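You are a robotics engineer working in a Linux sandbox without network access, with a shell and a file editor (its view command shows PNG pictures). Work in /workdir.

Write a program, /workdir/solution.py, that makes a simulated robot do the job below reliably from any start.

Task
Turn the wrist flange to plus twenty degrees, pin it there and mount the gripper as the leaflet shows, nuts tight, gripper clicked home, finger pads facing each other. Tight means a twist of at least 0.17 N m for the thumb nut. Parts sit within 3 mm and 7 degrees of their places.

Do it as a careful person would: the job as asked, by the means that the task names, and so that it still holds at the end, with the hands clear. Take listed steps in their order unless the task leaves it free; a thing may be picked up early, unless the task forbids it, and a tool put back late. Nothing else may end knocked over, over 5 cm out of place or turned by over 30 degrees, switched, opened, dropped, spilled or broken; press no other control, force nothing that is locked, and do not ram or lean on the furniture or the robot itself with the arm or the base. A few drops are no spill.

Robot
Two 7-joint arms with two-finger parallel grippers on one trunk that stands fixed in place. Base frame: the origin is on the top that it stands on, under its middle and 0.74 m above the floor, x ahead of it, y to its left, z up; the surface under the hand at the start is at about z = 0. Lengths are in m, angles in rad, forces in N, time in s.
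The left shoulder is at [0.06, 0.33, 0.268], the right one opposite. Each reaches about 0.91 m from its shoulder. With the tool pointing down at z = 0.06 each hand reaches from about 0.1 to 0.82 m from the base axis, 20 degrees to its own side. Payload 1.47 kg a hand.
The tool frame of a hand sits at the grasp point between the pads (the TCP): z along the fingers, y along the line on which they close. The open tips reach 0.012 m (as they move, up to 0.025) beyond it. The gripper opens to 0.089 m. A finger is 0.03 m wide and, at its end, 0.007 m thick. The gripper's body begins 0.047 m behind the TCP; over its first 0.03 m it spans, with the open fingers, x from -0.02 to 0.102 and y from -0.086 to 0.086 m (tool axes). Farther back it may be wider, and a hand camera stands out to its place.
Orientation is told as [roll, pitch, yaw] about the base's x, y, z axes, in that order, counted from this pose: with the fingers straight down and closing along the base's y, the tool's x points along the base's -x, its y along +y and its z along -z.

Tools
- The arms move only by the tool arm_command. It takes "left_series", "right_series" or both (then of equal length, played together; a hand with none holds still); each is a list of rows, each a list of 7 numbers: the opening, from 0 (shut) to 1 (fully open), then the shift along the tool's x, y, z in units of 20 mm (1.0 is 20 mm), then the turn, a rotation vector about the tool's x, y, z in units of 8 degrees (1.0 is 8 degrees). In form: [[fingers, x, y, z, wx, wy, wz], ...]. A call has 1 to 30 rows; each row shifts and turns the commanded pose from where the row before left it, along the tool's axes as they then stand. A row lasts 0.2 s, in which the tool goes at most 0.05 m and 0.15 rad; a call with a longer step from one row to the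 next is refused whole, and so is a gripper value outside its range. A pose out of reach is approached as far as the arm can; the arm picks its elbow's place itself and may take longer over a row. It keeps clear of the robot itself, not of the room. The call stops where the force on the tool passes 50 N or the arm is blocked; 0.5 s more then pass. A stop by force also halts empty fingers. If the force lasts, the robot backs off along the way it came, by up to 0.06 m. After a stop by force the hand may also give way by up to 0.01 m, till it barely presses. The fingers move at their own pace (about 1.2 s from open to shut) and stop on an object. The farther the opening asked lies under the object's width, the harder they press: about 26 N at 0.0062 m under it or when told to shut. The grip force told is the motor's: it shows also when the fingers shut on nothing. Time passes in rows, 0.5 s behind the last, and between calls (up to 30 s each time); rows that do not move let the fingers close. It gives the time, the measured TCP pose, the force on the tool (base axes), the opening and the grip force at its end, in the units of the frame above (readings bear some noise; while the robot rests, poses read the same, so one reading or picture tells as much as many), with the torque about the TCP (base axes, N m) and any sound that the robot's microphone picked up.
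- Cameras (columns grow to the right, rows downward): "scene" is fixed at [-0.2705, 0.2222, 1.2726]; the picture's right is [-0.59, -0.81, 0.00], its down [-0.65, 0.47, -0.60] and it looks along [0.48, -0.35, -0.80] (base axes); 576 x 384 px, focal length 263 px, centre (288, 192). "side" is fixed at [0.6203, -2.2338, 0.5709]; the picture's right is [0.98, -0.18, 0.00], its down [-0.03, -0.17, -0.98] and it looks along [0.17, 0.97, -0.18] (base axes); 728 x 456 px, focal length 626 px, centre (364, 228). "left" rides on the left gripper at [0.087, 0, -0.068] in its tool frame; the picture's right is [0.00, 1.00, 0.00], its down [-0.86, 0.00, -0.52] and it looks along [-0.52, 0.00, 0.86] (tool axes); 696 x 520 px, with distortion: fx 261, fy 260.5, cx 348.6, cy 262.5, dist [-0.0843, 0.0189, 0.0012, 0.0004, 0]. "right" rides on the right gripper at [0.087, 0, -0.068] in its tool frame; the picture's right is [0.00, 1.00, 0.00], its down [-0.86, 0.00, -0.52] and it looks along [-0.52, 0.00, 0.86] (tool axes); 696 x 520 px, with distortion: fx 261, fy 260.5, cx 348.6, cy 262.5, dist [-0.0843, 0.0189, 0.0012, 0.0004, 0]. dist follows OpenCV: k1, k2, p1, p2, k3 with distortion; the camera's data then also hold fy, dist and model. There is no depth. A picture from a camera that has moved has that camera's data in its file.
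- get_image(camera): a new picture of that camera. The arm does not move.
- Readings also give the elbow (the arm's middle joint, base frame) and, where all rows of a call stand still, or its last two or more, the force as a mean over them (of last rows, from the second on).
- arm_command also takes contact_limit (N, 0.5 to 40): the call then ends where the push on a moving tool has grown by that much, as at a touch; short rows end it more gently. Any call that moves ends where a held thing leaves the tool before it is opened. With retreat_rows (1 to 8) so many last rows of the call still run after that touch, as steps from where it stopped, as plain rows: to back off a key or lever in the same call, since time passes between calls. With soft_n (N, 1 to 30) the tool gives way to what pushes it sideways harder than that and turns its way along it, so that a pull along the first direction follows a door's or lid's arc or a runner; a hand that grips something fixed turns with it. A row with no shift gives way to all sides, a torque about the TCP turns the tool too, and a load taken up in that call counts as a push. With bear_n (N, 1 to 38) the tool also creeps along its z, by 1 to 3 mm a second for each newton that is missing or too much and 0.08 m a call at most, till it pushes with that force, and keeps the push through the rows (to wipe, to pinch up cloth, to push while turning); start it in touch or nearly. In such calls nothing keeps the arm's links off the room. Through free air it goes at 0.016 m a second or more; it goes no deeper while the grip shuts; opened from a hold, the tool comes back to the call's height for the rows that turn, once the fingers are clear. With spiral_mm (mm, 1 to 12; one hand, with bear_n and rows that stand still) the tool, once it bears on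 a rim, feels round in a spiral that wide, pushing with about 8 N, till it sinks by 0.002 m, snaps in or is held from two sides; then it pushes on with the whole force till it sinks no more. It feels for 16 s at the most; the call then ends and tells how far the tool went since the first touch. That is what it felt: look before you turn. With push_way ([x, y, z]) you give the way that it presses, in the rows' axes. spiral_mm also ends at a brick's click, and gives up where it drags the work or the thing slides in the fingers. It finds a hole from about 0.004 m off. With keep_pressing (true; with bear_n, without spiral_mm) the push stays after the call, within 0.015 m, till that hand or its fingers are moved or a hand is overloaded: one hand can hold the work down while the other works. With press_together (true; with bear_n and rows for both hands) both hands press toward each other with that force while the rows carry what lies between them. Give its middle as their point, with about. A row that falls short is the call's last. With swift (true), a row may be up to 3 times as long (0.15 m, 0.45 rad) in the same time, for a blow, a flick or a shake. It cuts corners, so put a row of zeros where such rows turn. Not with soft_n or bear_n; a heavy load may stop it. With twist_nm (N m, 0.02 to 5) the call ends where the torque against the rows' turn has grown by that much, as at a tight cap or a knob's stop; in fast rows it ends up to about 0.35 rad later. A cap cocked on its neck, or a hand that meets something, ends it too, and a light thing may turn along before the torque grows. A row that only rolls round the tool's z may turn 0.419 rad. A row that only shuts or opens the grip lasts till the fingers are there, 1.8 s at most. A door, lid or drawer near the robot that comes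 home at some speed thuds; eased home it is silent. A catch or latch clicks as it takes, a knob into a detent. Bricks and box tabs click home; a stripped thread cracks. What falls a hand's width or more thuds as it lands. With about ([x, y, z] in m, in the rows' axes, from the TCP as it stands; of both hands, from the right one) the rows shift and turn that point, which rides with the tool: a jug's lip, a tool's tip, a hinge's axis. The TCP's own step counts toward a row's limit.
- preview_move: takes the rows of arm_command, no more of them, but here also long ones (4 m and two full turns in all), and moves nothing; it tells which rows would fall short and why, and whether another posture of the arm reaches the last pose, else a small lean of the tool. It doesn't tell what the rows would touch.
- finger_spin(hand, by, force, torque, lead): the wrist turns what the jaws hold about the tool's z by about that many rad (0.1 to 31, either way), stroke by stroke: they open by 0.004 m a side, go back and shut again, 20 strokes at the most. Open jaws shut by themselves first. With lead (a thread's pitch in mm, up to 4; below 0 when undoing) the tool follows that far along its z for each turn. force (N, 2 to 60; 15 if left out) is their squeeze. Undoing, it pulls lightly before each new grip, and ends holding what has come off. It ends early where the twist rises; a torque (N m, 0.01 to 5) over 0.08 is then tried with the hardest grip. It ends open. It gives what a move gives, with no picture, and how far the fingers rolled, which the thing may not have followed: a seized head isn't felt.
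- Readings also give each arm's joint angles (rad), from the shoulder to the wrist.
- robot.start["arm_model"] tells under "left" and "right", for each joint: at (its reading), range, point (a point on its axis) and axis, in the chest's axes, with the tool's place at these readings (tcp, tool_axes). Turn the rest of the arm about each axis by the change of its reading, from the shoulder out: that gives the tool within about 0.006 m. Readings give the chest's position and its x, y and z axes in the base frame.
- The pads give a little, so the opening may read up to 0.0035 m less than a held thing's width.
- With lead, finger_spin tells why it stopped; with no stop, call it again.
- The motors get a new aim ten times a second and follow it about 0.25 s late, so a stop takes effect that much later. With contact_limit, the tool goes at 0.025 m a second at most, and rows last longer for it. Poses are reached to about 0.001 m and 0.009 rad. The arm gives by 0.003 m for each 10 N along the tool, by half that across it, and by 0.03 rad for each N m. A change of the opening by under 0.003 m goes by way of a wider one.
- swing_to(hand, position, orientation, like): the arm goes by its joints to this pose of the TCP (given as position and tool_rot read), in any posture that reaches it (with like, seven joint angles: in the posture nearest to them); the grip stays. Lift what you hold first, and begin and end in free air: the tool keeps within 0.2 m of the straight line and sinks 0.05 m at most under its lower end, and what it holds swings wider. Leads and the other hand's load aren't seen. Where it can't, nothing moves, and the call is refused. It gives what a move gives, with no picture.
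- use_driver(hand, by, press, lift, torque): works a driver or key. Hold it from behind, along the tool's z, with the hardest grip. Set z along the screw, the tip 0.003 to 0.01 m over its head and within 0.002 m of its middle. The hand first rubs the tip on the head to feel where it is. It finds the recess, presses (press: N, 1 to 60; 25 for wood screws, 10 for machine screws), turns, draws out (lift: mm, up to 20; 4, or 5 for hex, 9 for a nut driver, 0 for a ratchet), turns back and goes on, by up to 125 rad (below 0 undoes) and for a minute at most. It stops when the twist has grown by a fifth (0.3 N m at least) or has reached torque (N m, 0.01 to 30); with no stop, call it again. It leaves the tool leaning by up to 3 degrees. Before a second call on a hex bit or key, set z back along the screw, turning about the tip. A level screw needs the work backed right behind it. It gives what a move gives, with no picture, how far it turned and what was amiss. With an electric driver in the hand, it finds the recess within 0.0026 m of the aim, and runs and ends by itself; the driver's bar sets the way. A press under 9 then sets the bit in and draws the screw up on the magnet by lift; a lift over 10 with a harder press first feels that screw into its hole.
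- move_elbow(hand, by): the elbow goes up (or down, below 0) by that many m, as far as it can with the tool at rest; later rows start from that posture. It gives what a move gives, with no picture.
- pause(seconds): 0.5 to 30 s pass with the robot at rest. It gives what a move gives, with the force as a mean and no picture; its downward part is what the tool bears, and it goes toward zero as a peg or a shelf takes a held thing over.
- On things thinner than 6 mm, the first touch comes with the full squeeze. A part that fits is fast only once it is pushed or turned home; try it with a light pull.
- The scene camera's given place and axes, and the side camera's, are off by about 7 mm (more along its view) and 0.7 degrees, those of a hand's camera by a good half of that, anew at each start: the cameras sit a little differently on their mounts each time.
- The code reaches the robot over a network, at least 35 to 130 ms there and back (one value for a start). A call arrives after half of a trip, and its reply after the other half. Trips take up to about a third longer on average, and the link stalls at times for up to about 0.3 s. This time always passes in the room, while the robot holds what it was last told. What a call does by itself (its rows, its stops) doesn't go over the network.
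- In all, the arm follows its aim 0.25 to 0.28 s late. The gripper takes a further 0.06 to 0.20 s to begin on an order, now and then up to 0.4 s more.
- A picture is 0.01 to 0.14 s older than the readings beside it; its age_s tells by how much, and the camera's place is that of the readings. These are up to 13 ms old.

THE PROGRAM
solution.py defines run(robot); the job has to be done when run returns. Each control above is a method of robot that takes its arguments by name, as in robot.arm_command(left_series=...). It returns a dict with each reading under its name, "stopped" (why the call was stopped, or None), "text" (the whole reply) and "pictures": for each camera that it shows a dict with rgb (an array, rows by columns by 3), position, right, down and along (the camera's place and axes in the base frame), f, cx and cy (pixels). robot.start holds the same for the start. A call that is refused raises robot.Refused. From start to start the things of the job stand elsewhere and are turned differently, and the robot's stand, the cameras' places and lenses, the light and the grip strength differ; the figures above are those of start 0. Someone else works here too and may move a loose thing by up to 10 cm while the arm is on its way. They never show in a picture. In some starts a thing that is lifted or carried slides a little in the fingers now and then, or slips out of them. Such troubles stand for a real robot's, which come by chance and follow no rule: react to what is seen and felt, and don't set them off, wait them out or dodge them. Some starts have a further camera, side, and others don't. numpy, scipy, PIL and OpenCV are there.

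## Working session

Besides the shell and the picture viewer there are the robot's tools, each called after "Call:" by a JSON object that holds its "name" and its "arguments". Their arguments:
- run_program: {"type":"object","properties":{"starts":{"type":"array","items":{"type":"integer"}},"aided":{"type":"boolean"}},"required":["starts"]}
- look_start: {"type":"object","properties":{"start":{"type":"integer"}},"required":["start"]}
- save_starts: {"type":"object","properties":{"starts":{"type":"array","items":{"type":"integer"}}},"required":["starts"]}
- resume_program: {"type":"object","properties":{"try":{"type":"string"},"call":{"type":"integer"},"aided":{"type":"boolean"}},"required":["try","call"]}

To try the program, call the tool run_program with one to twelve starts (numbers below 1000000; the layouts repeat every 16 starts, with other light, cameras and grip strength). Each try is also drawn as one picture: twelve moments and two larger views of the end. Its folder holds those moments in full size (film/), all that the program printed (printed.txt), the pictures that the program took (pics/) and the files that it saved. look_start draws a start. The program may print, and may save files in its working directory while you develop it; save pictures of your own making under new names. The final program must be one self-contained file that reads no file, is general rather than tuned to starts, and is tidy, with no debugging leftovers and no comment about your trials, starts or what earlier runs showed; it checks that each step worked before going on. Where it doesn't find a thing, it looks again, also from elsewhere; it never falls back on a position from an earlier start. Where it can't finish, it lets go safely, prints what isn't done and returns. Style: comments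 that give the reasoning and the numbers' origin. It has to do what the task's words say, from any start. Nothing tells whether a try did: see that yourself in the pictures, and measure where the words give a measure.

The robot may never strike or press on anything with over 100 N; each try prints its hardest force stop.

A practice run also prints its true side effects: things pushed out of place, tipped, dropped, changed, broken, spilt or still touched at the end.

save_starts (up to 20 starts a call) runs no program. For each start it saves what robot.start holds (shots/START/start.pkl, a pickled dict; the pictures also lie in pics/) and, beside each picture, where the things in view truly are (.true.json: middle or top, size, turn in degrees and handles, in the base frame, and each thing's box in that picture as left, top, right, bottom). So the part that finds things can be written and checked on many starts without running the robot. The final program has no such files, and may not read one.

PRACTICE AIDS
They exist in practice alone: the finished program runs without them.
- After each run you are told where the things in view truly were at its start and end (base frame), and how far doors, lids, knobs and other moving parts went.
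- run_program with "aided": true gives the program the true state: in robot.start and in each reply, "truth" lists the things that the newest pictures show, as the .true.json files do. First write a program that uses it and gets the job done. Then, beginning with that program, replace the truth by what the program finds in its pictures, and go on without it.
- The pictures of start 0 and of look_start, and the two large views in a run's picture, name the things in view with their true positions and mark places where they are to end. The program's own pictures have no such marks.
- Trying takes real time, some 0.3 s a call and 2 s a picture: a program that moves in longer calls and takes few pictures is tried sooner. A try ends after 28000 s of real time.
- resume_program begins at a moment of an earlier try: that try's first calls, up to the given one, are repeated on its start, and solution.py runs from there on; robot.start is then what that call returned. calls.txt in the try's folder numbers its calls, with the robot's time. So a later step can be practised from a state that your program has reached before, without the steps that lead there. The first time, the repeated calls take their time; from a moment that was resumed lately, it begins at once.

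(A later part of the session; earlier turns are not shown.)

```bash
cd /workdir && cat src/00*.py src/10_geometry.py src/20_models.py
```

```text
import functools
import itertools
import math
import operator
import re
from dataclasses import dataclass

import cv2
import numpy as np
from scipy import ndimage
from scipy.spatial.transform import Rotation

MM = 1e-3
DEG = math.pi / 180
first = operator.itemgetter(0)


# --------------------------------------------------------------------------------------------
# Poses (4 x 4 matrices) and shapes
# --------------------------------------------------------------------------------------------

def pose(x=0.0, y=0.0, z=0.0, yaw=0.0):
    c, s = math.cos(yaw), math.sin(yaw)
    return np.array([[c, -s, 0, x], [s, c, 0, y], [0, 0, 1, z], [0, 0, 0, 1.0]])


def motion(shift=(0, 0, 0), turn=(0, 0, 0)):
    """The pose made of a shift and a rotation vector."""
    T = np.eye(4)
    T[:3, :3] = cv2.Rodrigues(np.array(turn, float))[0]
    T[:3, 3] = shift
    return T


def inverse(T):
    out = np.eye(4)
    out[:3, :3] = T[:3, :3].T
    out[:3, 3] = -T[:3, :3].T @ T[:3, 3]
    return out


def apply(T, points):
    return np.asarray(points, float) @ T[:3, :3].T + T[:3, 3]


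def raised(T, height):
    return pose(z=height) @ T


def about(point, T):
    """The motion T, made about that point instead of the origin."""
    return pose(*point) @ T @ pose(*-point)


def yaw_of(T):
    return math.atan2(T[1, 0] - T[0, 1], T[0, 0] + T[1, 1])


def turn_between(A, B):
    """The rotation vector, in A's axes, that turns A into B."""
    return Rotation.from_matrix(A[:3, :3].T @ B[:3, :3]).as_rotvec()


def separation(A, B):
    """How far two poses are apart, a turn counting by what it moves a point 10 cm away."""
    return norm(A[:3, 3] - B[:3, 3]) + 0.1 * norm((A - B)[:3, :3].ravel()) / math.sqrt(2)


def wrap(angle, period=2 * math.pi):
    return (angle + period / 2) % period - period / 2


def norm(v):
    return np.sqrt(np.einsum("...i,...i", v, v))


def unit(v):
    return v / np.maximum(norm(v), 1e-12)[..., None]


def ramp(value, low, high):
    return np.clip((value - low) / (high - low), 0, 1)


def circle(radius, z, x=0.0, y=0.0):
    """A level ring of corners, anticlockwise; given in mm, returned in m."""
    a = np.linspace(0, 2 * math.pi, int(np.clip(radius * 3, 16, 72)), endpoint=False)
    return np.c_[x + radius * np.cos(a), y + radius * np.sin(a), np.full(len(a), z)] * MM


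def oblong(half_x, half_y, z, x=0.0, y=0.0, corner=0.0):
    """A level rectangle, anticlockwise, its corners rounded on request; mm in, m out."""
    ring = []
    for quarter, (sx, sy) in enumerate([(1, 1), (-1, 1), (-1, -1), (1, -1)]):
        for a in (quarter + np.linspace(0, 1, 6 if corner else 1)) * math.pi / 2:
            ring.append([x + sx * (half_x - corner) + corner * math.cos(a),
                         y + sy * (half_y - corner) + corner * math.sin(a), z])
    return np.array(ring) * MM


OUTLINE, STEP, DARK_LINE, BRIGHT_LINE = range(4)    # what an edge of a shape looks like


class Shape:
    """Convex solids with lines drawn on them, kept as sample points on edges and faces."""

    def __init__(self, spacing=1.5):
        self.spacing = spacing * MM
        self.solids = []                    # face normals, face offsets, middle and radius of each
        self.corners = np.zeros((0, 3))
        self.edges = np.zeros((0, 13))      # point, direction, both faces' normals, look
        self.skin = np.zeros((0, 6))        # point, normal
        self.paint = np.zeros(0, str)       # the colour at each point of the skin

    def line(self, a, b, left=(0, 0, 1), right=(0, 0, 1), look=STEP):
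        count = max(1, round(norm(b - a) / self.spacing))
        points = a + np.outer((np.arange(count) + 0.5) / count, b - a)
        rest = np.tile(np.r_[unit(b - a), left, right, look], (count, 1))
        self.edges = np.r_[self.edges, np.c_[points, rest]]
        return self

    def mark(self, ring, look=STEP):
        """A closed line on a level face: the rim of a hole, or a print."""
        for a, b in zip(ring, np.roll(ring, -1, 0)):
            self.line(a, b, look=look)
        return self

    def bore(self, radius, z0, z1, x=0.0, y=0.0):
        """The two rims of a hole that goes right through."""
        ring = circle(radius, z0, x, y)
        for a, b in zip(ring, np.roll(ring, -1, 0)):
            self.line(a, b, (0, 0, -1), (0, 0, -1))
        return self.mark(circle(radius, z1, x, y))

    def solid(self, lower, upper, colour, lines=True):
        """The solid between two rings. Of a round one's upright edges only the outline shows."""
        next_lower, next_upper = np.roll(lower, -1, 0), np.roll(upper, -1, 0)
        sides = unit(np.cross(next_lower - lower, upper - lower))
        up = np.array([0, 0, 1.0])
        corners = np.r_[lower, upper]
        self.solids.append((np.r_[sides, [up, -up]], np.r_[(sides * lower).sum(1), upper[0, 2], -lower[0, 2]],
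                            corners.mean(0), norm(corners - corners.mean(0)).max()))
        self.corners = np.r_[self.corners, corners]
        skin = []
        for i, side in enumerate(sides):
            if lines:
                self.line(lower[i], next_lower[i], side, -up)
                self.line(upper[i], next_upper[i], side, up)
                self.line(lower[i], upper[i], side, sides[i - 1],
                          STEP if side @ sides[i - 1] < 0.85 else OUTLINE)
            for u in self._fractions(next_lower[i] - lower[i]):
                a, b = lower[i] + u * (next_lower[i] - lower[i]), upper[i] + u * (next_upper[i] - upper[i])
                skin += [np.r_[a + v * (b - a), side] for v in self._fractions(b - a)]
        for ring, normal in ((upper, up), (lower, -up)):
            low, size = ring.min(0), np.ptp(ring, axis=0)
            grid = [low + size * (u, v, 0) for u in self._fractions(size[:1]) for v in self._fractions(size[1:2])]
            skin += [np.r_[p, normal] for p in grid if (sides @ p < (sides * lower).sum(1)).all()]
        self.skin = np.r_[self.skin, skin]
        self.paint = np.r_[self.paint, [colour] * len(skin)]
        return self

    def box(self, half_x, half_y, z0, z1, colour, x=0.0, y=0.0, corner=0.0, lines=True):
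        return self.solid(oblong(half_x, half_y, z0, x, y, corner),
                          oblong(half_x, half_y, z1, x, y, corner), colour, lines)

    def rod(self, radius, z0, z1, colour, x=0.0, y=0.0, lines=True):
        return self.solid(circle(radius, z0, x, y), circle(radius, z1, x, y), colour, lines)

    def _fractions(self, span):
        count = max(1, round(norm(span) / (2 * self.spacing)))
        return (np.arange(count) + 0.5) / count

    def contains(self, points, margin=0.0):
        return np.any([(points @ normals.T < offsets + margin).all(-1) for normals, offsets, *_ in self.solids], 0)

    def hides(self, points, eye, margin=0.0):
        """Which points the solids, grown by the margin, hide from the eye (shape's own axes)."""
        hidden = np.zeros(len(points), bool)
        rays = unit(points - eye)
        start = points - 0.3 * MM * rays                    # off the face that a point lies on
        for normals, offsets, middle, radius in self.solids:
            close = norm(middle - eye) ** 2 - (rays @ (middle - eye)) ** 2 < (radius + 2 * margin) ** 2
            if close.any():
                near = start[close] @ normals.T - (offsets + margin - 0.02 * MM)
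                far = normals @ eye - (offsets + margin - 0.02 * MM)
                with np.errstate(divide="ignore", invalid="ignore"):
                    crossing = near / (near - far)
                enter = np.where(near > 0, np.where(far > 0, 2, crossing), 0).max(1)
                leave = np.where((near <= 0) & (far > 0), crossing, 1).min(1)
                hidden[close] |= enter < leave
        return hidden

    def edges_seen_from(self, eye):
        e = self.edges
        left = ((eye - e[:, :3]) * e[:, 6:9]).sum(1) > 0
        right = ((eye - e[:, :3]) * e[:, 9:12]).sum(1) > 0
        e = e[np.where(e[:, 12] == OUTLINE, left != right, left | right)]
        e = e[~self.hides(e[:, :3], eye)]
        return e[:, :3], e[:, 3:6], e[:, 12]

    def skin_seen_from(self, eye):
        facing = (unit(eye - self.skin[:, :3]) * self.skin[:, 3:]).sum(1)
        keep = facing > 0.15
        keep[keep] = ~self.hides(self.skin[keep, :3], eye)
        return self.skin[keep, :3], self.paint[keep], facing[keep]


# --------------------------------------------------------------------------------------------
# The things of the job. All measures are in mm, taken from close pictures of the things; each
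# shape stands on z = 0.
# --------------------------------------------------------------------------------------------

def dial_ring(z):
    """The dial's outline: a sector of radius 82 over +-54 degrees, closed round the hub."""
    outer, inner = np.linspace(126, 234, 13) * DEG, np.linspace(-76, 76, 13) * DEG
    x = np.r_[82 * np.cos(outer), 44 * np.cos(inner)]
    y = np.r_[82 * np.sin(outer), 44 * np.sin(inner)]
    return np.c_[x, y, np.full(len(x), z)] * MM


def stand_shape():
    """What stays put of the flange's stand. The dial's zero lies toward -x."""
    shape = Shape(2.5).box(58, 72, 0, 8, "steel").box(38, 52, 8, 85, "steel", lines=False)
    shape.solid(dial_ring(85), dial_ring(95), "black", lines=False)
    for a, b in zip(dial_ring(95)[:12], dial_ring(95)[1:13]):
        shape.line(a, b)
    for angle in range(-45, 50, 5):
        x, y = -math.cos(angle * DEG), -math.sin(angle * DEG)
        for radius in (66.5, 67.5):
            ends = np.array([[r * x, r * y, 95] for r in (radius, radius + 1)]) * MM
            shape.line(*ends, look=BRIGHT_LINE)
        if angle % 20 == 0:
            shape.mark(circle(3.8, 95, 56 * x, 56 * y))
    return shape


def flange_shape():
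    """The disc that turns, with its studs, the dowel's hole and the orange tab toward -x."""
    shape = Shape(2).rod(44, 95, 110, "steel", lines=False).mark(circle(44, 110))
    shape.mark(circle(39, 110), DARK_LINE).mark(circle(5, 110, 14))
    shape.box(11.25, 9, 96, 109.5, "orange", x=-53.25).mark(circle(3.4, 109.5, -56))
    return shape.rod(2.5, 110, 134, "steel", y=33).rod(2.5, 110, 134, "steel", y=-33)


def plate_shape():
    shape = Shape().box(45, 24, 0, 12, "blue", corner=11).bore(4.35, 0, 12, y=14)
    for side in (1, -1):
        shape.bore(3.45, 0, 12, x=side * 33).rod(2.3, 12, 21, "shiny", x=side * 11)
    return shape


def nut_shape():
    return Shape(1).rod(8, 0, 7, "brass").rod(12.1, 7, 19, "brass").bore(2.8, 0, 19)


def block_shape():
    return Shape(2).box(40, 20, 0, 30, "black").mark(circle(4, 30, 20)).mark(circle(4, 30, -20))


def gripper_shape():
    shape = Shape(2).box(19, 27, 0, 12, "black").box(19, 27, 12, 40, "orange").box(12, 27, 40, 43.5, "black")
    for side in (1, -1):
        shape.box(10, 8, 43.5, 50, "shiny", y=side * 17).box(4, 3, 50, 59.5, "shiny", y=side * 17)
    return shape


def finger_shape():
    """A wedge with its black pad toward +y."""
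    shape = Shape(1.2).box(9, 8, 0, 14, "steel").solid(oblong(9, 8, 14), oblong(9, 3, 48, y=5), "steel")
    return shape.box(8, 1.25, 26, 46, "black", y=9.25)


STAND, FLANGE = stand_shape(), flange_shape()
# The stand with the space under the dial filled in: a hand clear of this can also leave upward.
STAND_HULL = Shape(2.5).box(58, 72, 0, 8, "steel").box(38, 52, 8, 85, "steel")
STAND_HULL.solid(dial_ring(0), dial_ring(95), "black")
# The leaflet's easel; the middle of its lower front edge is the origin, its face leans toward +x.
EASEL = Shape(6).solid(oblong(97, 210, 0, x=97), oblong(2, 210, 265, x=151), "paper")
# The robot's camera mast (foot, overhanging plate, pole) and its two columns, in the base frame.
TRUNK = Shape(4).rod(48, 0, 85, "robot").box(86, 26, 85, 110, "robot", x=-15)
TRUNK.solid(circle(18, 110, -8), circle(18, 600, -115), "robot")
for _y in (330, -330):
    TRUNK.rod(64, 0, 330, "robot", 60, _y).box(50, 45, 0, 60, "robot", -30, _y * 1.06)     # and its cable


@dataclass(frozen=True)
class Hold:
    """Two opposite faces of a part that the pads can press on (mm, in the part's axes)."""
    yaw: float          # at zero the fingers close along y
    width: float
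    floor: float        # the tips stay above this height, clear of what the part sits in
    top: float
    reach: float = 0    # of the faces, to either side of the middle; zero if they are round
    true: bool = True   # whether the part sits square enough between them to be mounted
    ends: bool = False  # the two end faces of a round part; floor and top then count from its axis

    @property
    def face(self):
        """Points midway between the two faces, about 1 mm apart, in the axes of the frames below."""
        x, z = np.meshgrid(np.arange(-self.reach, self.reach + 1), np.arange(self.floor, self.top + 0.1))
        return np.c_[x.ravel(), 0 * x.ravel(), z.ravel()] * MM

    def frames(self, round_steps):
        """The frames, in the part's axes, along whose y the fingers may close."""
        if self.ends:
            return [motion((0, 0, self.width / 2 * MM), (side * 90 * DEG, 0, 0)) for side in (1, -1)]
        count = 2 if self.reach else round_steps
        return [pose(yaw=self.yaw + 2 * math.pi * i / count) for i in range(count)]


def end_hold(length, radius):
    return Hold(0, length, -radius, radius, radius, true=False, ends=True)


@dataclass(frozen=True, eq=False)
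class Kind:
    name: str
    shape: Shape
    symmetry: int           # in how many turns about z it looks the same; 0 if it is round
    key: tuple              # the colour that gives it away, and a point (mm) within that colour
    holds: tuple = ()
    entry: float = 0.0      # how far above its seat it first meets its mate
    falls: tuple = ()       # the other ways in which it can lie, as turns about x and y in degrees
    reversible: bool = False

    @property
    def key_point(self):
        return np.array(self.key[1:]) * MM

    @property
    def middle(self):
        return (self.shape.corners.min(0) + self.shape.corners.max(0)) / 2

    @property
    def rests(self):
        """Its poses at rest on z = 0, the upright one first."""
        turned = [motion(turn=np.array([x, y, 0]) * DEG) for x, y in ((0, 0), *self.falls)]
        return [raised(T, -apply(T, self.shape.corners)[:, 2].min()) for T in turned]

    def yaw_spread(self, T):
        """How far a fit may turn it about the vertical; a round thing on its end shows no turn."""
        return 10 * DEG if self.symmetry or abs(T[2, 2]) < 0.999 else 1e-5

    @property
    def turns(self):
        """The turns about z after which it looks the same; of a round one, every 15 degrees."""
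        count = self.symmetry or 24
        return [pose(yaw=2 * math.pi * i / count) for i in range(count)]

    @property
    def flips(self):
        return [about(self.middle, motion(turn=(0, math.pi * i, 0))) for i in range(1 + self.reversible)]


PIN = Kind("index pin", Shape(1).rod(2.8, 0, 24, "shiny").rod(8, 24, 46.7, "red"), 0, ("red", 0, 0, 35),
           holds=(Hold(0, 16.4, 30, 46), end_hold(46.7, 2)), entry=24.5 * MM, falls=((0, 90),))
DOWEL = Kind("dowel", Shape(0.8).rod(4, 0, 21.7, "shiny"), 0, ("shiny", 0, 0, 11),
             holds=(Hold(0, 8, 13, 21), end_hold(21.7, 3)), entry=11 * MM, falls=((0, 90),), reversible=True)
PLATE = Kind("adapter plate", plate_shape(), 1, ("blue", 0, 0, 9),
             holds=(Hold(0, 48, 2, 12, 34),), entry=24 * MM, falls=((157.5, 0), (-157.5, 0), (0, 90), (0, -90)))
NUT = Kind("thumb nut", nut_shape(), 0, ("brass", 0, 0, 15),
           holds=(Hold(0, 24.5, 9, 19), end_hold(19, 6)), entry=12 * MM, falls=((0, 180), (0, 90), (0, 60)))
GRIPPER = Kind("air gripper", gripper_shape(), 2, ("orange", 0, 0, 28),
               holds=(Hold(0, 54, 17, 40, 19), Hold(90 * DEG, 38, 23, 40, 27)), entry=19 * MM,
               falls=((0, 90), (90, 0)))
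FINGER = Kind("gripper finger", finger_shape(), 1, ("steel", 0, 0, 13),
              holds=(Hold(90 * DEG, 18, 12, 44, 6), Hold(0, 17, 2, 26, 9, true=False)), entry=10 * MM,
              falls=((0, 90), (0, -90), (-84.5, 0), (107.5, 0)))
BLOCK = Kind("pin block", block_shape(), 2, ("black", 0, 0, 20))
DISC = Kind("wrist flange", FLANGE, 1, ("orange", -53, 0, 105))

# Where each part ends, in the turned flange's axes, as the leaflet draws it.
TARGET_ANGLE = 20 * DEG
SEATS = {
    PIN: [pose(-56 * MM, 0, 85 * MM)],
    DOWEL: [pose(14 * MM, 0, 99 * MM)],
    PLATE: [pose(0, 0, 109.2 * MM, -90 * DEG)],                                   # its third hole on the dowel
    NUT: [pose(0, side * 33 * MM, 121.2 * MM) for side in (1, -1)],
    GRIPPER: [pose(0, 0, 121.2 * MM, 90 * DEG)],                                  # across, between the nuts
    FINGER: [pose(side * 17 * MM, 0, 171.2 * MM, side * 90 * DEG) for side in (1, -1)],   # pads inward
}


def finger_tip(opening):
    """How far the tips reach beyond the TCP. Each finger swings on a 55 mm link, which gives
    the stated 12 mm when open and 25 mm when nearly shut."""
    return math.sqrt(0.055 ** 2 - (opening / 2 - 0.009) ** 2) - 0.030


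def hand_outline(opening):
    """What a hand hides from its own camera (tool axes): body, pads, their ribs, knuckles."""
    tip, half = finger_tip(opening) / MM, opening / 2 / MM
    shape = Shape(20).box(37, 60, -140, -78, "robot", lines=False)
    for side in (1, -1):
        shape.box(15, 3.5, tip - 42, tip - 1.5, "robot", y=side * (half + 3.5), lines=False)
        shape.box(7.5, 4, tip - 60, tip - 12, "robot", y=side * (half + 10), lines=False)
        shape.box(16, 22, -90, tip - 40, "robot", y=side * (half + 23), lines=False)
    return shape


@functools.cache
def hand_boxes(opening):
    """Boxes round the hand (tool axes), as rows of low and high x, |y| and z. They were measured
    in pictures that one hand took of the other."""
    tip, half = finger_tip(opening) / MM, opening / 2 / MM
    swing = 31 * DEG + math.asin((half - 9) / 55)
    knuckle_y, knuckle_z = 35 + 55 * math.sin(swing), -91 + 55 * math.cos(swing)
    return MM * np.array([
        [-15, 15, half, half + 7, tip - 42, tip],                       # pads
        [-8, 8, half + 7, half + 14, tip - 45, tip - 8],                # their ribs
        [-14, 14, half, half + 19, -76, tip - 39],                      # inner links
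        [-7, 7, half + 4, (half + 18 + knuckle_y) / 2, -76, tip - 46],  # outer links
        [-7, 7, 25, knuckle_y, -90, knuckle_z + 12],                    # knuckles
        [-21, 28, 0, 40, -80, -47], [-16, 22, 0, 52, -80, -47],         # palm
        [-38, 38, 0, 30, -200, -80], [-28, 28, 0, 53, -200, -80],       # body
        [-56, -33, 0, 18, -120, -77],                                   # its plug
        [30, 90, 0, 7, -130, -85], [71, 109, 0, 15, -98, -61],          # the camera and its boom
        [-50, 50, 0, 50, -300, -200]])                                  # wrist


def clearance(tool, opening, points):
    """The least distance from a hand at that pose to any of the points, up to 5 cm."""
    x, y, z = apply(inverse(tool), points).T
    near = (abs(x - 0.025) < 0.135) & (abs(y) < 0.14) & (z < 0.075)
    boxes, squares = hand_boxes(opening).astype(np.float32), 0
    for axis, at in enumerate(np.float32([x[near], abs(y[near]), z[near]])):
        squares += (at - np.clip(at, boxes[:, 2 * axis, None], boxes[:, 2 * axis + 1, None])) ** 2
    return math.sqrt(squares.min(initial=0.05 ** 2))


def lowest(tool, boxes):
    """The height of the lowest corner of those boxes of the hand."""
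    x, y, z, height = tool[2]
    return height + ((x * boxes[:, :2]).min(1) - abs(y) * boxes[:, 3] + (z * boxes[:, 4:]).min(1)).min()


@functools.cache
def cloud(shape):
    """Points all over a shape, thinned out to one in each small cube; those on edges come first."""
    points = np.r_[shape.edges[shape.edges[:, 12] != OUTLINE, :3], shape.skin[:, :3]]
    return points[np.unique(np.round(points / max(3 * MM, 1.5 * shape.spacing)), axis=0, return_index=True)[1]]cat: 'src/00*.py': No such file or directory
```

```bash
cd /workdir && cat src/30_view.py src/40_find.py
```

```text
# --------------------------------------------------------------------------------------------
# Pictures, and fitting shapes to their edges
# --------------------------------------------------------------------------------------------

def sample(image, pixels):
    """Bilinear values of an image at an array of (column, row) places."""
    flat = pixels.reshape(-1, 2).astype(np.float32)
    rows = -(-len(flat) // 1024)                # remap takes no map longer than 32767 a side
    grid = np.zeros((max(rows, 1) * 1024, 2), np.float32)
    grid[:len(flat)] = flat
    values = cv2.remap(image, grid.reshape(-1, 1024, 2), None, cv2.INTER_LINEAR,
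                       borderMode=cv2.BORDER_REPLICATE)
    return values.reshape(len(grid), -1)[:len(flat)].reshape(pixels.shape[:-1] + image.shape[2:])


class Mount:
    """A hand camera's place on its tool: as the robot tells it, and how far that is off."""

    def __init__(self):
        self.readings = []
        self.told = np.eye(4)
        self.error = np.eye(4)

    def note(self, camera_in_tool):
        """The tool's angles read noisier than the camera's, so their relation is averaged."""
        self.readings.append(camera_in_tool)
        self.told = np.mean(self.readings, 0)
        self.told[:3, :3] = Rotation.from_matrix(self.told[:3, :3]).as_matrix()


class View:
    """One picture of a hand camera."""

    def __init__(self, picture, mount, tool, opening):
        self.mount, self.opening = mount, opening
        axes = np.c_[picture["right"], picture["down"], picture["along"]]
        self.told = motion(picture["position"], Rotation.from_matrix(axes).as_rotvec())
        mount.note(inverse(tool) @ self.told)
        self.focal = np.array([picture["f"], picture.get("fy", picture["f"])])
        self.centre = np.array([picture["cx"], picture["cy"]]) - 0.5      # counted from pixel middles
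        self.distortion = picture.get("dist", np.zeros(5))
        self.raw = np.asarray(picture["rgb"], np.uint8)
        self.size = np.array(self.raw.shape[1::-1])
        self.hand = hand_outline(opening)
        self.before = None      # an earlier picture from about the same place, if there is one
        self.parts = []         # in such a one, the loose parts as (shape, pose)

    @property
    def camera(self):
        return self.told @ self.mount.error

    @property
    def tool(self):
        return self.told @ inverse(self.mount.told)

    def pixels(self, local):
        """Where points given in the camera's axes show (OpenCV's lens model)."""
        k1, k2, p1, p2, k3 = self.distortion
        depth = np.maximum(local[..., 2], 1e-3)
        x, y = local[..., 0] / depth, local[..., 1] / depth
        r2 = x * x + y * y
        gain = 1 + r2 * (k1 + r2 * (k2 + r2 * k3))
        return np.stack([x * gain + 2 * p1 * x * y + p2 * (r2 + 2 * x * x),
                         y * gain + 2 * p2 * x * y + p1 * (r2 + 2 * y * y)], -1) * self.focal + self.centre

    def project(self, points):
        return self.pixels(apply(inverse(self.camera), points))

    def sees(self, points, blockers=(), margin=1.5 * MM):
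        """Which points lie in the picture, behind neither the hand nor a (shape, pose) given."""
        at = self.project(points)
        seen = ((at > 4) & (at < self.size - 5)).all(-1)
        for shape, T in [(self.hand, self.tool), *blockers]:
            back = inverse(T)
            seen[seen] = ~shape.hides(apply(back, points[seen]), apply(back, self.camera[:3, 3]), margin)
        return seen


def window(view, pixels):
    """The piece of the picture round those pixels, wide enough to filter, and their places in it."""
    flat = pixels.reshape(-1, 2)
    low = np.clip(flat.min(0, initial=math.inf) - 6, 0, view.size - 8).astype(int)
    high = np.clip(flat.max(0, initial=0) + 8, low + 8, view.size).astype(int)
    return view.raw[low[1]:high[1], low[0]:high[0]].astype(np.float32), pixels - low


def slopes(image):
    """A smoothed picture and its slopes across and down. The root evens out dark and bright edges."""
    tone = cv2.GaussianBlur(np.sqrt(image + 30) * 24, (0, 0), 0.8)
    return tone, cv2.Sobel(tone, -1, 1, 0) / 8, cv2.Sobel(tone, -1, 0, 1) / 8


def edge_strength(view, pixels, normals, looks):
    """How clearly the picture shows, at each pixel, an edge that runs square to its normal."""
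    image, pixels = window(view, pixels)
    tone, across, down = slopes(image)
    nx, ny = normals[..., :1], normals[..., 1:]
    gx, gy = sample(across, pixels), sample(down, pixels)
    strength = (norm(gx * nx + gy * ny) - 0.5 * norm(gy * nx - gx * ny)) / math.sqrt(3)
    if (looks > STEP).any():
        xx, xy, yy = (sample(cv2.Sobel(tone, -1, *order), pixels) / 4 for order in ((2, 0), (1, 1), (0, 2)))
        bend = (xx * nx * nx + 2 * xy * nx * ny + yy * ny * ny).mean(-1)
        strength = np.where(looks == DARK_LINE, bend, np.where(looks == BRIGHT_LINE, -bend, strength))
    return strength


def edges_in_view(view, shape, T, blockers=()):
    """A posed shape's visible edge points: in its own axes, as pixels, their normals and looks."""
    points, directions, looks = shape.edges_seen_from(apply(inverse(T), view.camera[:3, 3]))
    seen = view.sees(apply(T, points), blockers)
    points, directions = points[seen], directions[seen]
    pixels = view.project(apply(T, points))
    along = unit(view.project(apply(T, points + 0.1 * MM * directions)) - pixels)
    return points, pixels, along[:, ::-1] * (1, -1), looks[seen]


FAINT_EDGE = 2.0    # grey levels per pixel: above the grain, below a steel edge against the table


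def nearest_edges(view, pixels, normals, looks, reach):
    """Offset along each normal to the likeliest edge within reach, and a trust from 0 to 1."""
    steps = np.arange(-reach - 0.5, reach + 0.75, 0.5)
    profile = edge_strength(view, pixels[:, None] + steps[:, None] * normals[:, None],
                            normals[:, None], looks[:, None])
    before, here, after = profile[:, :-2], profile[:, 1:-1], profile[:, 2:]
    peaks = np.where((here >= before) & (here > after), np.maximum(here - FAINT_EDGE / 2, 0), 0)
    best = np.arange(len(pixels)), (np.sqrt(peaks) * np.exp(-(steps[1:-1] / reach) ** 2)).argmax(1)
    curve = np.minimum(before[best] - 2 * here[best] + after[best], -1e-6)
    offsets = steps[1:-1][best[1]] + np.clip(0.25 * (before[best] - after[best]) / curve, -0.5, 0.5)
    return offsets, peaks[best] ** 2 / (peaks[best] ** 2 + FAINT_EDGE ** 2)


def fit(scene, spread, reaches=(6, 4, 3, 2, 1.5, 1.5)):
    """Fit parameters to picture edges by robust Gauss-Newton steps with a shrinking search.

    scene(x) lists (view, shape, pose, blockers); x starts at zero and is expected within
    spread of it. Returns x and the share of the shapes' visible edges that the pictures confirm.
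    """
    spread = np.asarray(spread, float)
    x, support = np.zeros(len(spread)), 0.0
    for reach in reaches:
        matches, offsets, trusts = [], [], []
        for view, shape, T, blockers in scene(x):
            points, pixels, normals, looks = edges_in_view(view, shape, T, blockers)
            offset, trust = nearest_edges(view, pixels, normals, looks, reach)
            matches.append((points, pixels, normals))
            offsets.append(offset)
            trusts.append(trust)
        offsets, trusts = np.concatenate(offsets), np.concatenate(trusts)
        if len(offsets) < 12:
            return x, 0.0
        jacobian = np.array([
            np.concatenate([((view.project(apply(T, points)) - pixels) * normals).sum(1)
                            for (view, _, T, _), (points, pixels, normals) in zip(scene(x + nudge), matches)])
            for nudge in np.diag(spread) * 0.01]).T / 0.01
        step = np.zeros(len(x))
        for _ in range(6):
            weights = trusts / (1 + ((offsets - jacobian @ step) / (0.3 * reach)) ** 2)
            step = np.linalg.solve((jacobian.T * weights) @ jacobian + np.eye(len(x)),
                                   (jacobian.T * weights) @ offsets - x / spread)
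        x = x + step * spread
        support = np.mean(trusts * np.exp(-(offsets - jacobian @ step) ** 2 / 2))
    scene(x)
    return x, float(support)



# --------------------------------------------------------------------------------------------
# Finding things
# --------------------------------------------------------------------------------------------

CELL = 4 * MM
# The table within the arms' reach, as a grid of points.
GROUND = np.stack(np.meshgrid(np.arange(-0.07, 0.68, CELL), np.arange(-0.6, 0.6, CELL), 0, indexing="ij"), -1)[:, :, 0]


def shades(view, pixels):
    """How blue, how green and how light the picture is at those pixels, as logarithms."""
    image, pixels = window(view, pixels)
    red, green, blue = np.moveaxis(np.log(sample(cv2.GaussianBlur(image, (0, 0), 0.8), pixels) + 15), -1, 0)
    return np.stack([blue - red, green - (red + blue) / 2, (red + green + blue) / 3], -1)


@functools.lru_cache(maxsize=20)
def table_shade(view):
    """Of all large faces in view the table is the bluest: paper, steel and floor are warmer."""
    points = GROUND[::4, ::4].reshape(-1, 3)
    found = shades(view, view.project(points[view.sees(points)]))
    return np.median(found[found[:, 0] > np.percentile(found[:, 0], 85) - 0.12], 0)


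def tints(view, pixels):
    """Shades measured against the table's, which takes out the camera's exposure and colour cast."""
    return shades(view, pixels) - table_shade(view)


def shows(colour, tint):
    """From 0 to 1, how well tints pass for a colour; "any" stands for all but the table's."""
    blue, green, light = np.moveaxis(tint, -1, 0)
    hue = green / np.maximum(-blue, 0.1)    # about -0.35 for red, -0.05 for orange, 0.2 for brass
    if colour == "red":
        return ramp(-blue, 0.35, 0.65) * ramp(-hue, 0.16, 0.26)
    if colour == "orange":
        return ramp(-blue, 0.45, 0.75) * ramp(hue, -0.26, -0.16) * ramp(hue, 0.24, 0.1)
    if colour == "blue":
        return ramp(blue, 0.15, 0.35)
    if colour == "black":
        return ramp(-light, 0.1, 0.55) * ramp(abs(blue + 0.15), 0.5, 0.3)
    foreign = np.max([ramp(abs(blue), 0.07, 0.18), ramp(abs(green), 0.05, 0.12),
                      ramp(-light, 0.4, 0.7), ramp(light, 0.28, 0.45)], 0)
    if colour == "brass":                   # its glare is nearly white
        return np.maximum(ramp(-blue, 0.33, 0.55) * ramp(hue, 0.02, 0.1), 0.6 * foreign * ramp(light, 0.15, 0.4))
    if colour == "paper":
        return ramp(-blue, 0.12, 0.25) * ramp(light, -0.3, -0.1)
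    if colour in ("steel", "shiny"):
        grey = foreign * ramp(abs(blue + 0.2), 0.35, 0.22)
        return grey * ramp(light, -0.9, -0.45) if colour == "steel" else grey
    return foreign


def novelty(view, points):
    """From 0 to 1, how much a picture differs at those points from the earlier one. This tells a
    fallen steel part from the steel of the stand. All counts as new where a loose part was."""
    before = view.before
    if before is None:
        return np.ones(len(points))
    slack = 1.5 * np.array([[0, 0], [1, 0], [0, 1], [-1, 0], [0, -1]])[:, None]     # pixels
    change = tints(view, view.project(points)) - tints(before, before.project(points) + slack)
    return np.where(before.sees(points, before.parts), ramp(norm(change * (2, 2, 1)).min(0), 0.05, 0.2), 1)


def likeness(shape, T, views, blockers, reach=1.5):
    """From 0 to 1, how well the pictures show the shape at that pose, by colours and by edges.
    None if it lies out of their sight."""
    colours, edges = [], []
    for view in views:
        points, paint, facing = shape.skin_seen_from(apply(inverse(T), view.camera[:3, 3]))
        weights = facing * view.sees(apply(T, points), blockers)
        if weights.sum() > 0.4 * facing.sum():
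            tint = tints(view, view.project(apply(T, points)))
            shares = weights / weights.sum() * novelty(view, apply(T, points))
            colours.append(sum(shows(c, tint[paint == c]) @ shares[paint == c] for c in set(paint)))
            offsets, trusts = nearest_edges(view, *edges_in_view(view, shape, T, blockers)[1:], reach)
            edges += list(trusts * np.exp(-(offsets / reach) ** 2))
    return math.sqrt(np.mean(colours) * np.mean(edges)) if edges else None


def slide_to_edges(shape, T, views, blockers, reaches=(5, 4, 3, 2, 1.5, 1.5), turn=10 * DEG):
    """The pose, shifted and turned on what it rests on, that the pictures' edges confirm best."""
    middle = apply(T, shape.corners.mean(0))

    def moved(x):
        return about(middle, pose(x[0], x[1], 0, x[2])) @ T

    x, _ = fit(lambda x: [(view, shape, moved(x), blockers) for view in views], [5 * MM, 5 * MM, turn], reaches)
    return moved(x)


def lean_to_edges(shape, T, views, blockers):
    """The pose that the pictures' edges confirm best if the thing may also be propped up on something."""
    middle = apply(T, shape.corners.mean(0))

    def moved(x):
        return about(middle, motion(x[:3], x[3:])) @ T

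    x, _ = fit(lambda x: [(view, shape, moved(x), blockers) for view in views],
               [4 * MM] * 3 + [10 * DEG] * 3, (9, 9, 6, 6, 4, 3, 2, 1.5, 1.5))
    return moved(x)


def plan_view(views, height, colour, blockers):
    """A map of the level at that height: how consistently the pictures show each cell in the
    colour, and as something other than the table. Only what truly lies there does so in all."""
    points = GROUND + (0, 0, height)
    totals = np.zeros((3, *GROUND.shape[:2]), np.float32)
    for view in views:
        coarse = points[::2, ::2]
        seen = view.sees(coarse.reshape(-1, 3), blockers, 4 * MM).reshape(coarse.shape[:2])
        seen = ndimage.minimum_filter(seen.repeat(2, 0).repeat(2, 1), 2, origin=-1)[:len(points), :points.shape[1]]
        tint = tints(view, view.project(points[seen]))
        totals[:, seen] += [shows("any", tint) * novelty(view, points[seen]), shows(colour, tint), np.ones(len(tint))]
    occupied, coloured = totals[:2] / (totals[2] + 0.7)
    return occupied ** 2 * coloured


def edge_maps(view):
    """For eight directions, whether an edge runs that way within a pixel or two (0 to 255)."""
    _, across, down = slopes(view.raw.astype(np.float32))
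    maps = []
    for angle in np.arange(8) * math.pi / 8:
        c, s = math.cos(angle), math.sin(angle)
        strength = np.maximum(norm(across * c + down * s) - norm(down * c - across * s), 0)
        maps.append(cv2.GaussianBlur(255 * strength ** 2 / (strength ** 2 + 12 * FAINT_EDGE ** 2), (0, 0), 1))
    return np.array(maps, np.uint8)


def rough_likeness(shape, T, shifts, views):
    """A quick likeness, from a few points of the shape, for each of many level shifts of it."""
    colours, edges = np.zeros((2, len(shifts)))
    for view in views:
        def shifted(points):
            at = view.project(apply(T, points)[:, None] + np.eye(3, k=-1) * MM)
            return at[:, :1] + shifts / MM @ (at[:, 1:] - at[:, :1])

        eye = apply(inverse(T), view.camera[:3, 3])
        points, paint, facing = (a[::len(a) // 50 + 1] for a in shape.skin_seen_from(eye))
        tint = tints(view, shifted(points))
        colours += sum(facing[paint == c] @ shows(c, tint[paint == c]) for c in set(paint)) / facing.sum()
        points, directions, _ = (a[::len(a) // 70 + 1] for a in shape.edges_seen_from(eye))
        along = view.project(apply(T, points + MM * directions)) - view.project(apply(T, points))
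        sector = np.round(np.arctan2(along[:, :1], -along[:, 1:]) * 8 / math.pi).astype(int) % 8
        at = np.clip(shifted(points) + 0.5, 0, view.size - 1).astype(int)
        edges += edge_maps(view)[sector, at[..., 1], at[..., 0]].mean(0)
    return colours * edges


def best_pose(kind, rest, place, views, blockers):
    """The likeliest pose, with its likeness, of a thing whose key point is near the place."""
    place = np.r_[place[:2], apply(rest, kind.key_point)[2]]
    views = sorted((view for view in views if view.sees(place[None], blockers)[0]),
                   key=lambda view: norm(view.camera[:3, 3] - place))[:6]
    centred = pose(*-apply(rest, kind.key_point)[:2]) @ rest
    radius = norm(apply(centred, kind.shape.corners)[:, :2]).max()
    span = np.arange(-8, 9) * np.clip(radius / 7, 1.5 * MM, 3 * MM)
    shifts = np.array(list(itertools.product(span, span)))
    # Turns that move the rim by 6 mm at most; a round thing on its end needs only one.
    symmetry = kind.symmetry if abs(rest[2, 2]) > 0.999 else 1
    guesses = []
    for yaw in np.arange(0, 2 * math.pi / symmetry, min(6 * MM / radius, 15 * DEG)) if symmetry else [0.0]:
        T = pose(*place[:2], 0, yaw) @ centred
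        scores = rough_likeness(kind.shape, T, shifts, views)
        guesses.append((scores.max(), pose(*shifts[scores.argmax()]) @ T))
    poses = [slide_to_edges(kind.shape, T, views, blockers) for _, T in sorted(guesses, key=first)[-3:] if views]
    return max([(0, rest)] + [(likeness(kind.shape, T, views, blockers) or 0, T) for T in poses], key=first)


def ledge(blockers, points, level):
    """Under which of the points there is something to rest on at that level."""
    under = points * (1, 1, 0) + (0, 0, level - 2 * MM)
    return np.any([shape.contains(apply(inverse(T), under)) for shape, T in blockers
                   if shape not in (TRUNK, EASEL)] + [np.full(points.shape[:-1], level < MM)], 0)


def candidates(kind, rests, level, views, blockers):
    """Yields (likeness, pose) for the few blobs in the plan view that suit the kind best."""
    rests = [raised(rest, level) for rest in rests]
    height = np.median([apply(rest, kind.key_point)[2] for rest in rests])
    blobs = plan_view(views, height, kind.key[0], blockers)
    blobs *= ndimage.binary_dilation(ledge(blockers, GROUND, level), iterations=3)
    for shape, T in blockers:
        blobs[shape.contains(apply(inverse(T), GROUND + (0, 0, level + 6 * MM)), 2 * MM)] = 0
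    # Streaks and patches longer than the thing, such as the table's rim, are taken off.
    size = 2 * norm(kind.shape.corners - kind.key_point).max()
    cells = round(size / CELL)
    blobs = cv2.GaussianBlur(blobs, (0, 0), 1.2)
    blobs = np.minimum(ndimage.white_tophat(blobs, (1, cells)), ndimage.white_tophat(blobs, (cells, 1)))
    for _ in range(4):
        if blobs.max() < 0.05:
            return
        near = norm(GROUND - GROUND.reshape(-1, 3)[blobs.argmax()]) < 0.8 * size
        own = ndimage.binary_propagation(blobs == blobs.max(), mask=near & (blobs > 0.5 * blobs.max()))
        yield max((best_pose(kind, rest, GROUND[own].mean(0), views, blockers) for rest in rests), key=first)
        blobs[ndimage.binary_dilation(own, iterations=3)] = 0


# A thing's own likeness is 0.6 to 0.9, that of clutter mostly under 0.5, of the bare table under 0.3.
DOUBTFUL, LIKELY, CERTAIN = 0.35, 0.5, 0.68


def search(kind, views, blockers):
    """The pose of one thing of the kind that stands on the table, or None."""
    best = (LIKELY, None)
    for found in candidates(kind, kind.rests[:1], 0, views, blockers):
        log("  candidate", kind.name, found[0], found[1][:3, 3] / MM, yaw_of(found[1]) / DEG, found[1][2, 2])
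        best = max(best, found, key=first)
        if best[0] > CERTAIN:
            break
    return best[1]


def find_easel(views, blockers):
    """The easel's pose, from the straight edge, as long as it is wide, where its paper begins."""
    paper = np.sqrt(plan_view(views, 4 * MM, "paper", blockers))
    span = np.arange(-60, 61) * CELL
    patch = np.stack(np.meshgrid(span, span, 0, indexing="ij"), -1)[:, :, 0]
    guesses = []
    for yaw in np.arange(-60, 61) * DEG:
        x, y, _ = np.moveaxis(apply(pose(yaw=-yaw), patch), -1, 0)
        step = cv2.filter2D(paper, -1, np.clip(x / CELL, -1, 1) * np.exp(-(x / 0.02) ** 2) * (abs(y) < 0.21))
        guesses.append((step.max(), pose(*GROUND.reshape(-1, 3)[step.argmax()], yaw)))
    return slide_to_edges(EASEL, max(guesses, key=first)[1], views, blockers, (8, 5, 3), 2 * DEG)
```

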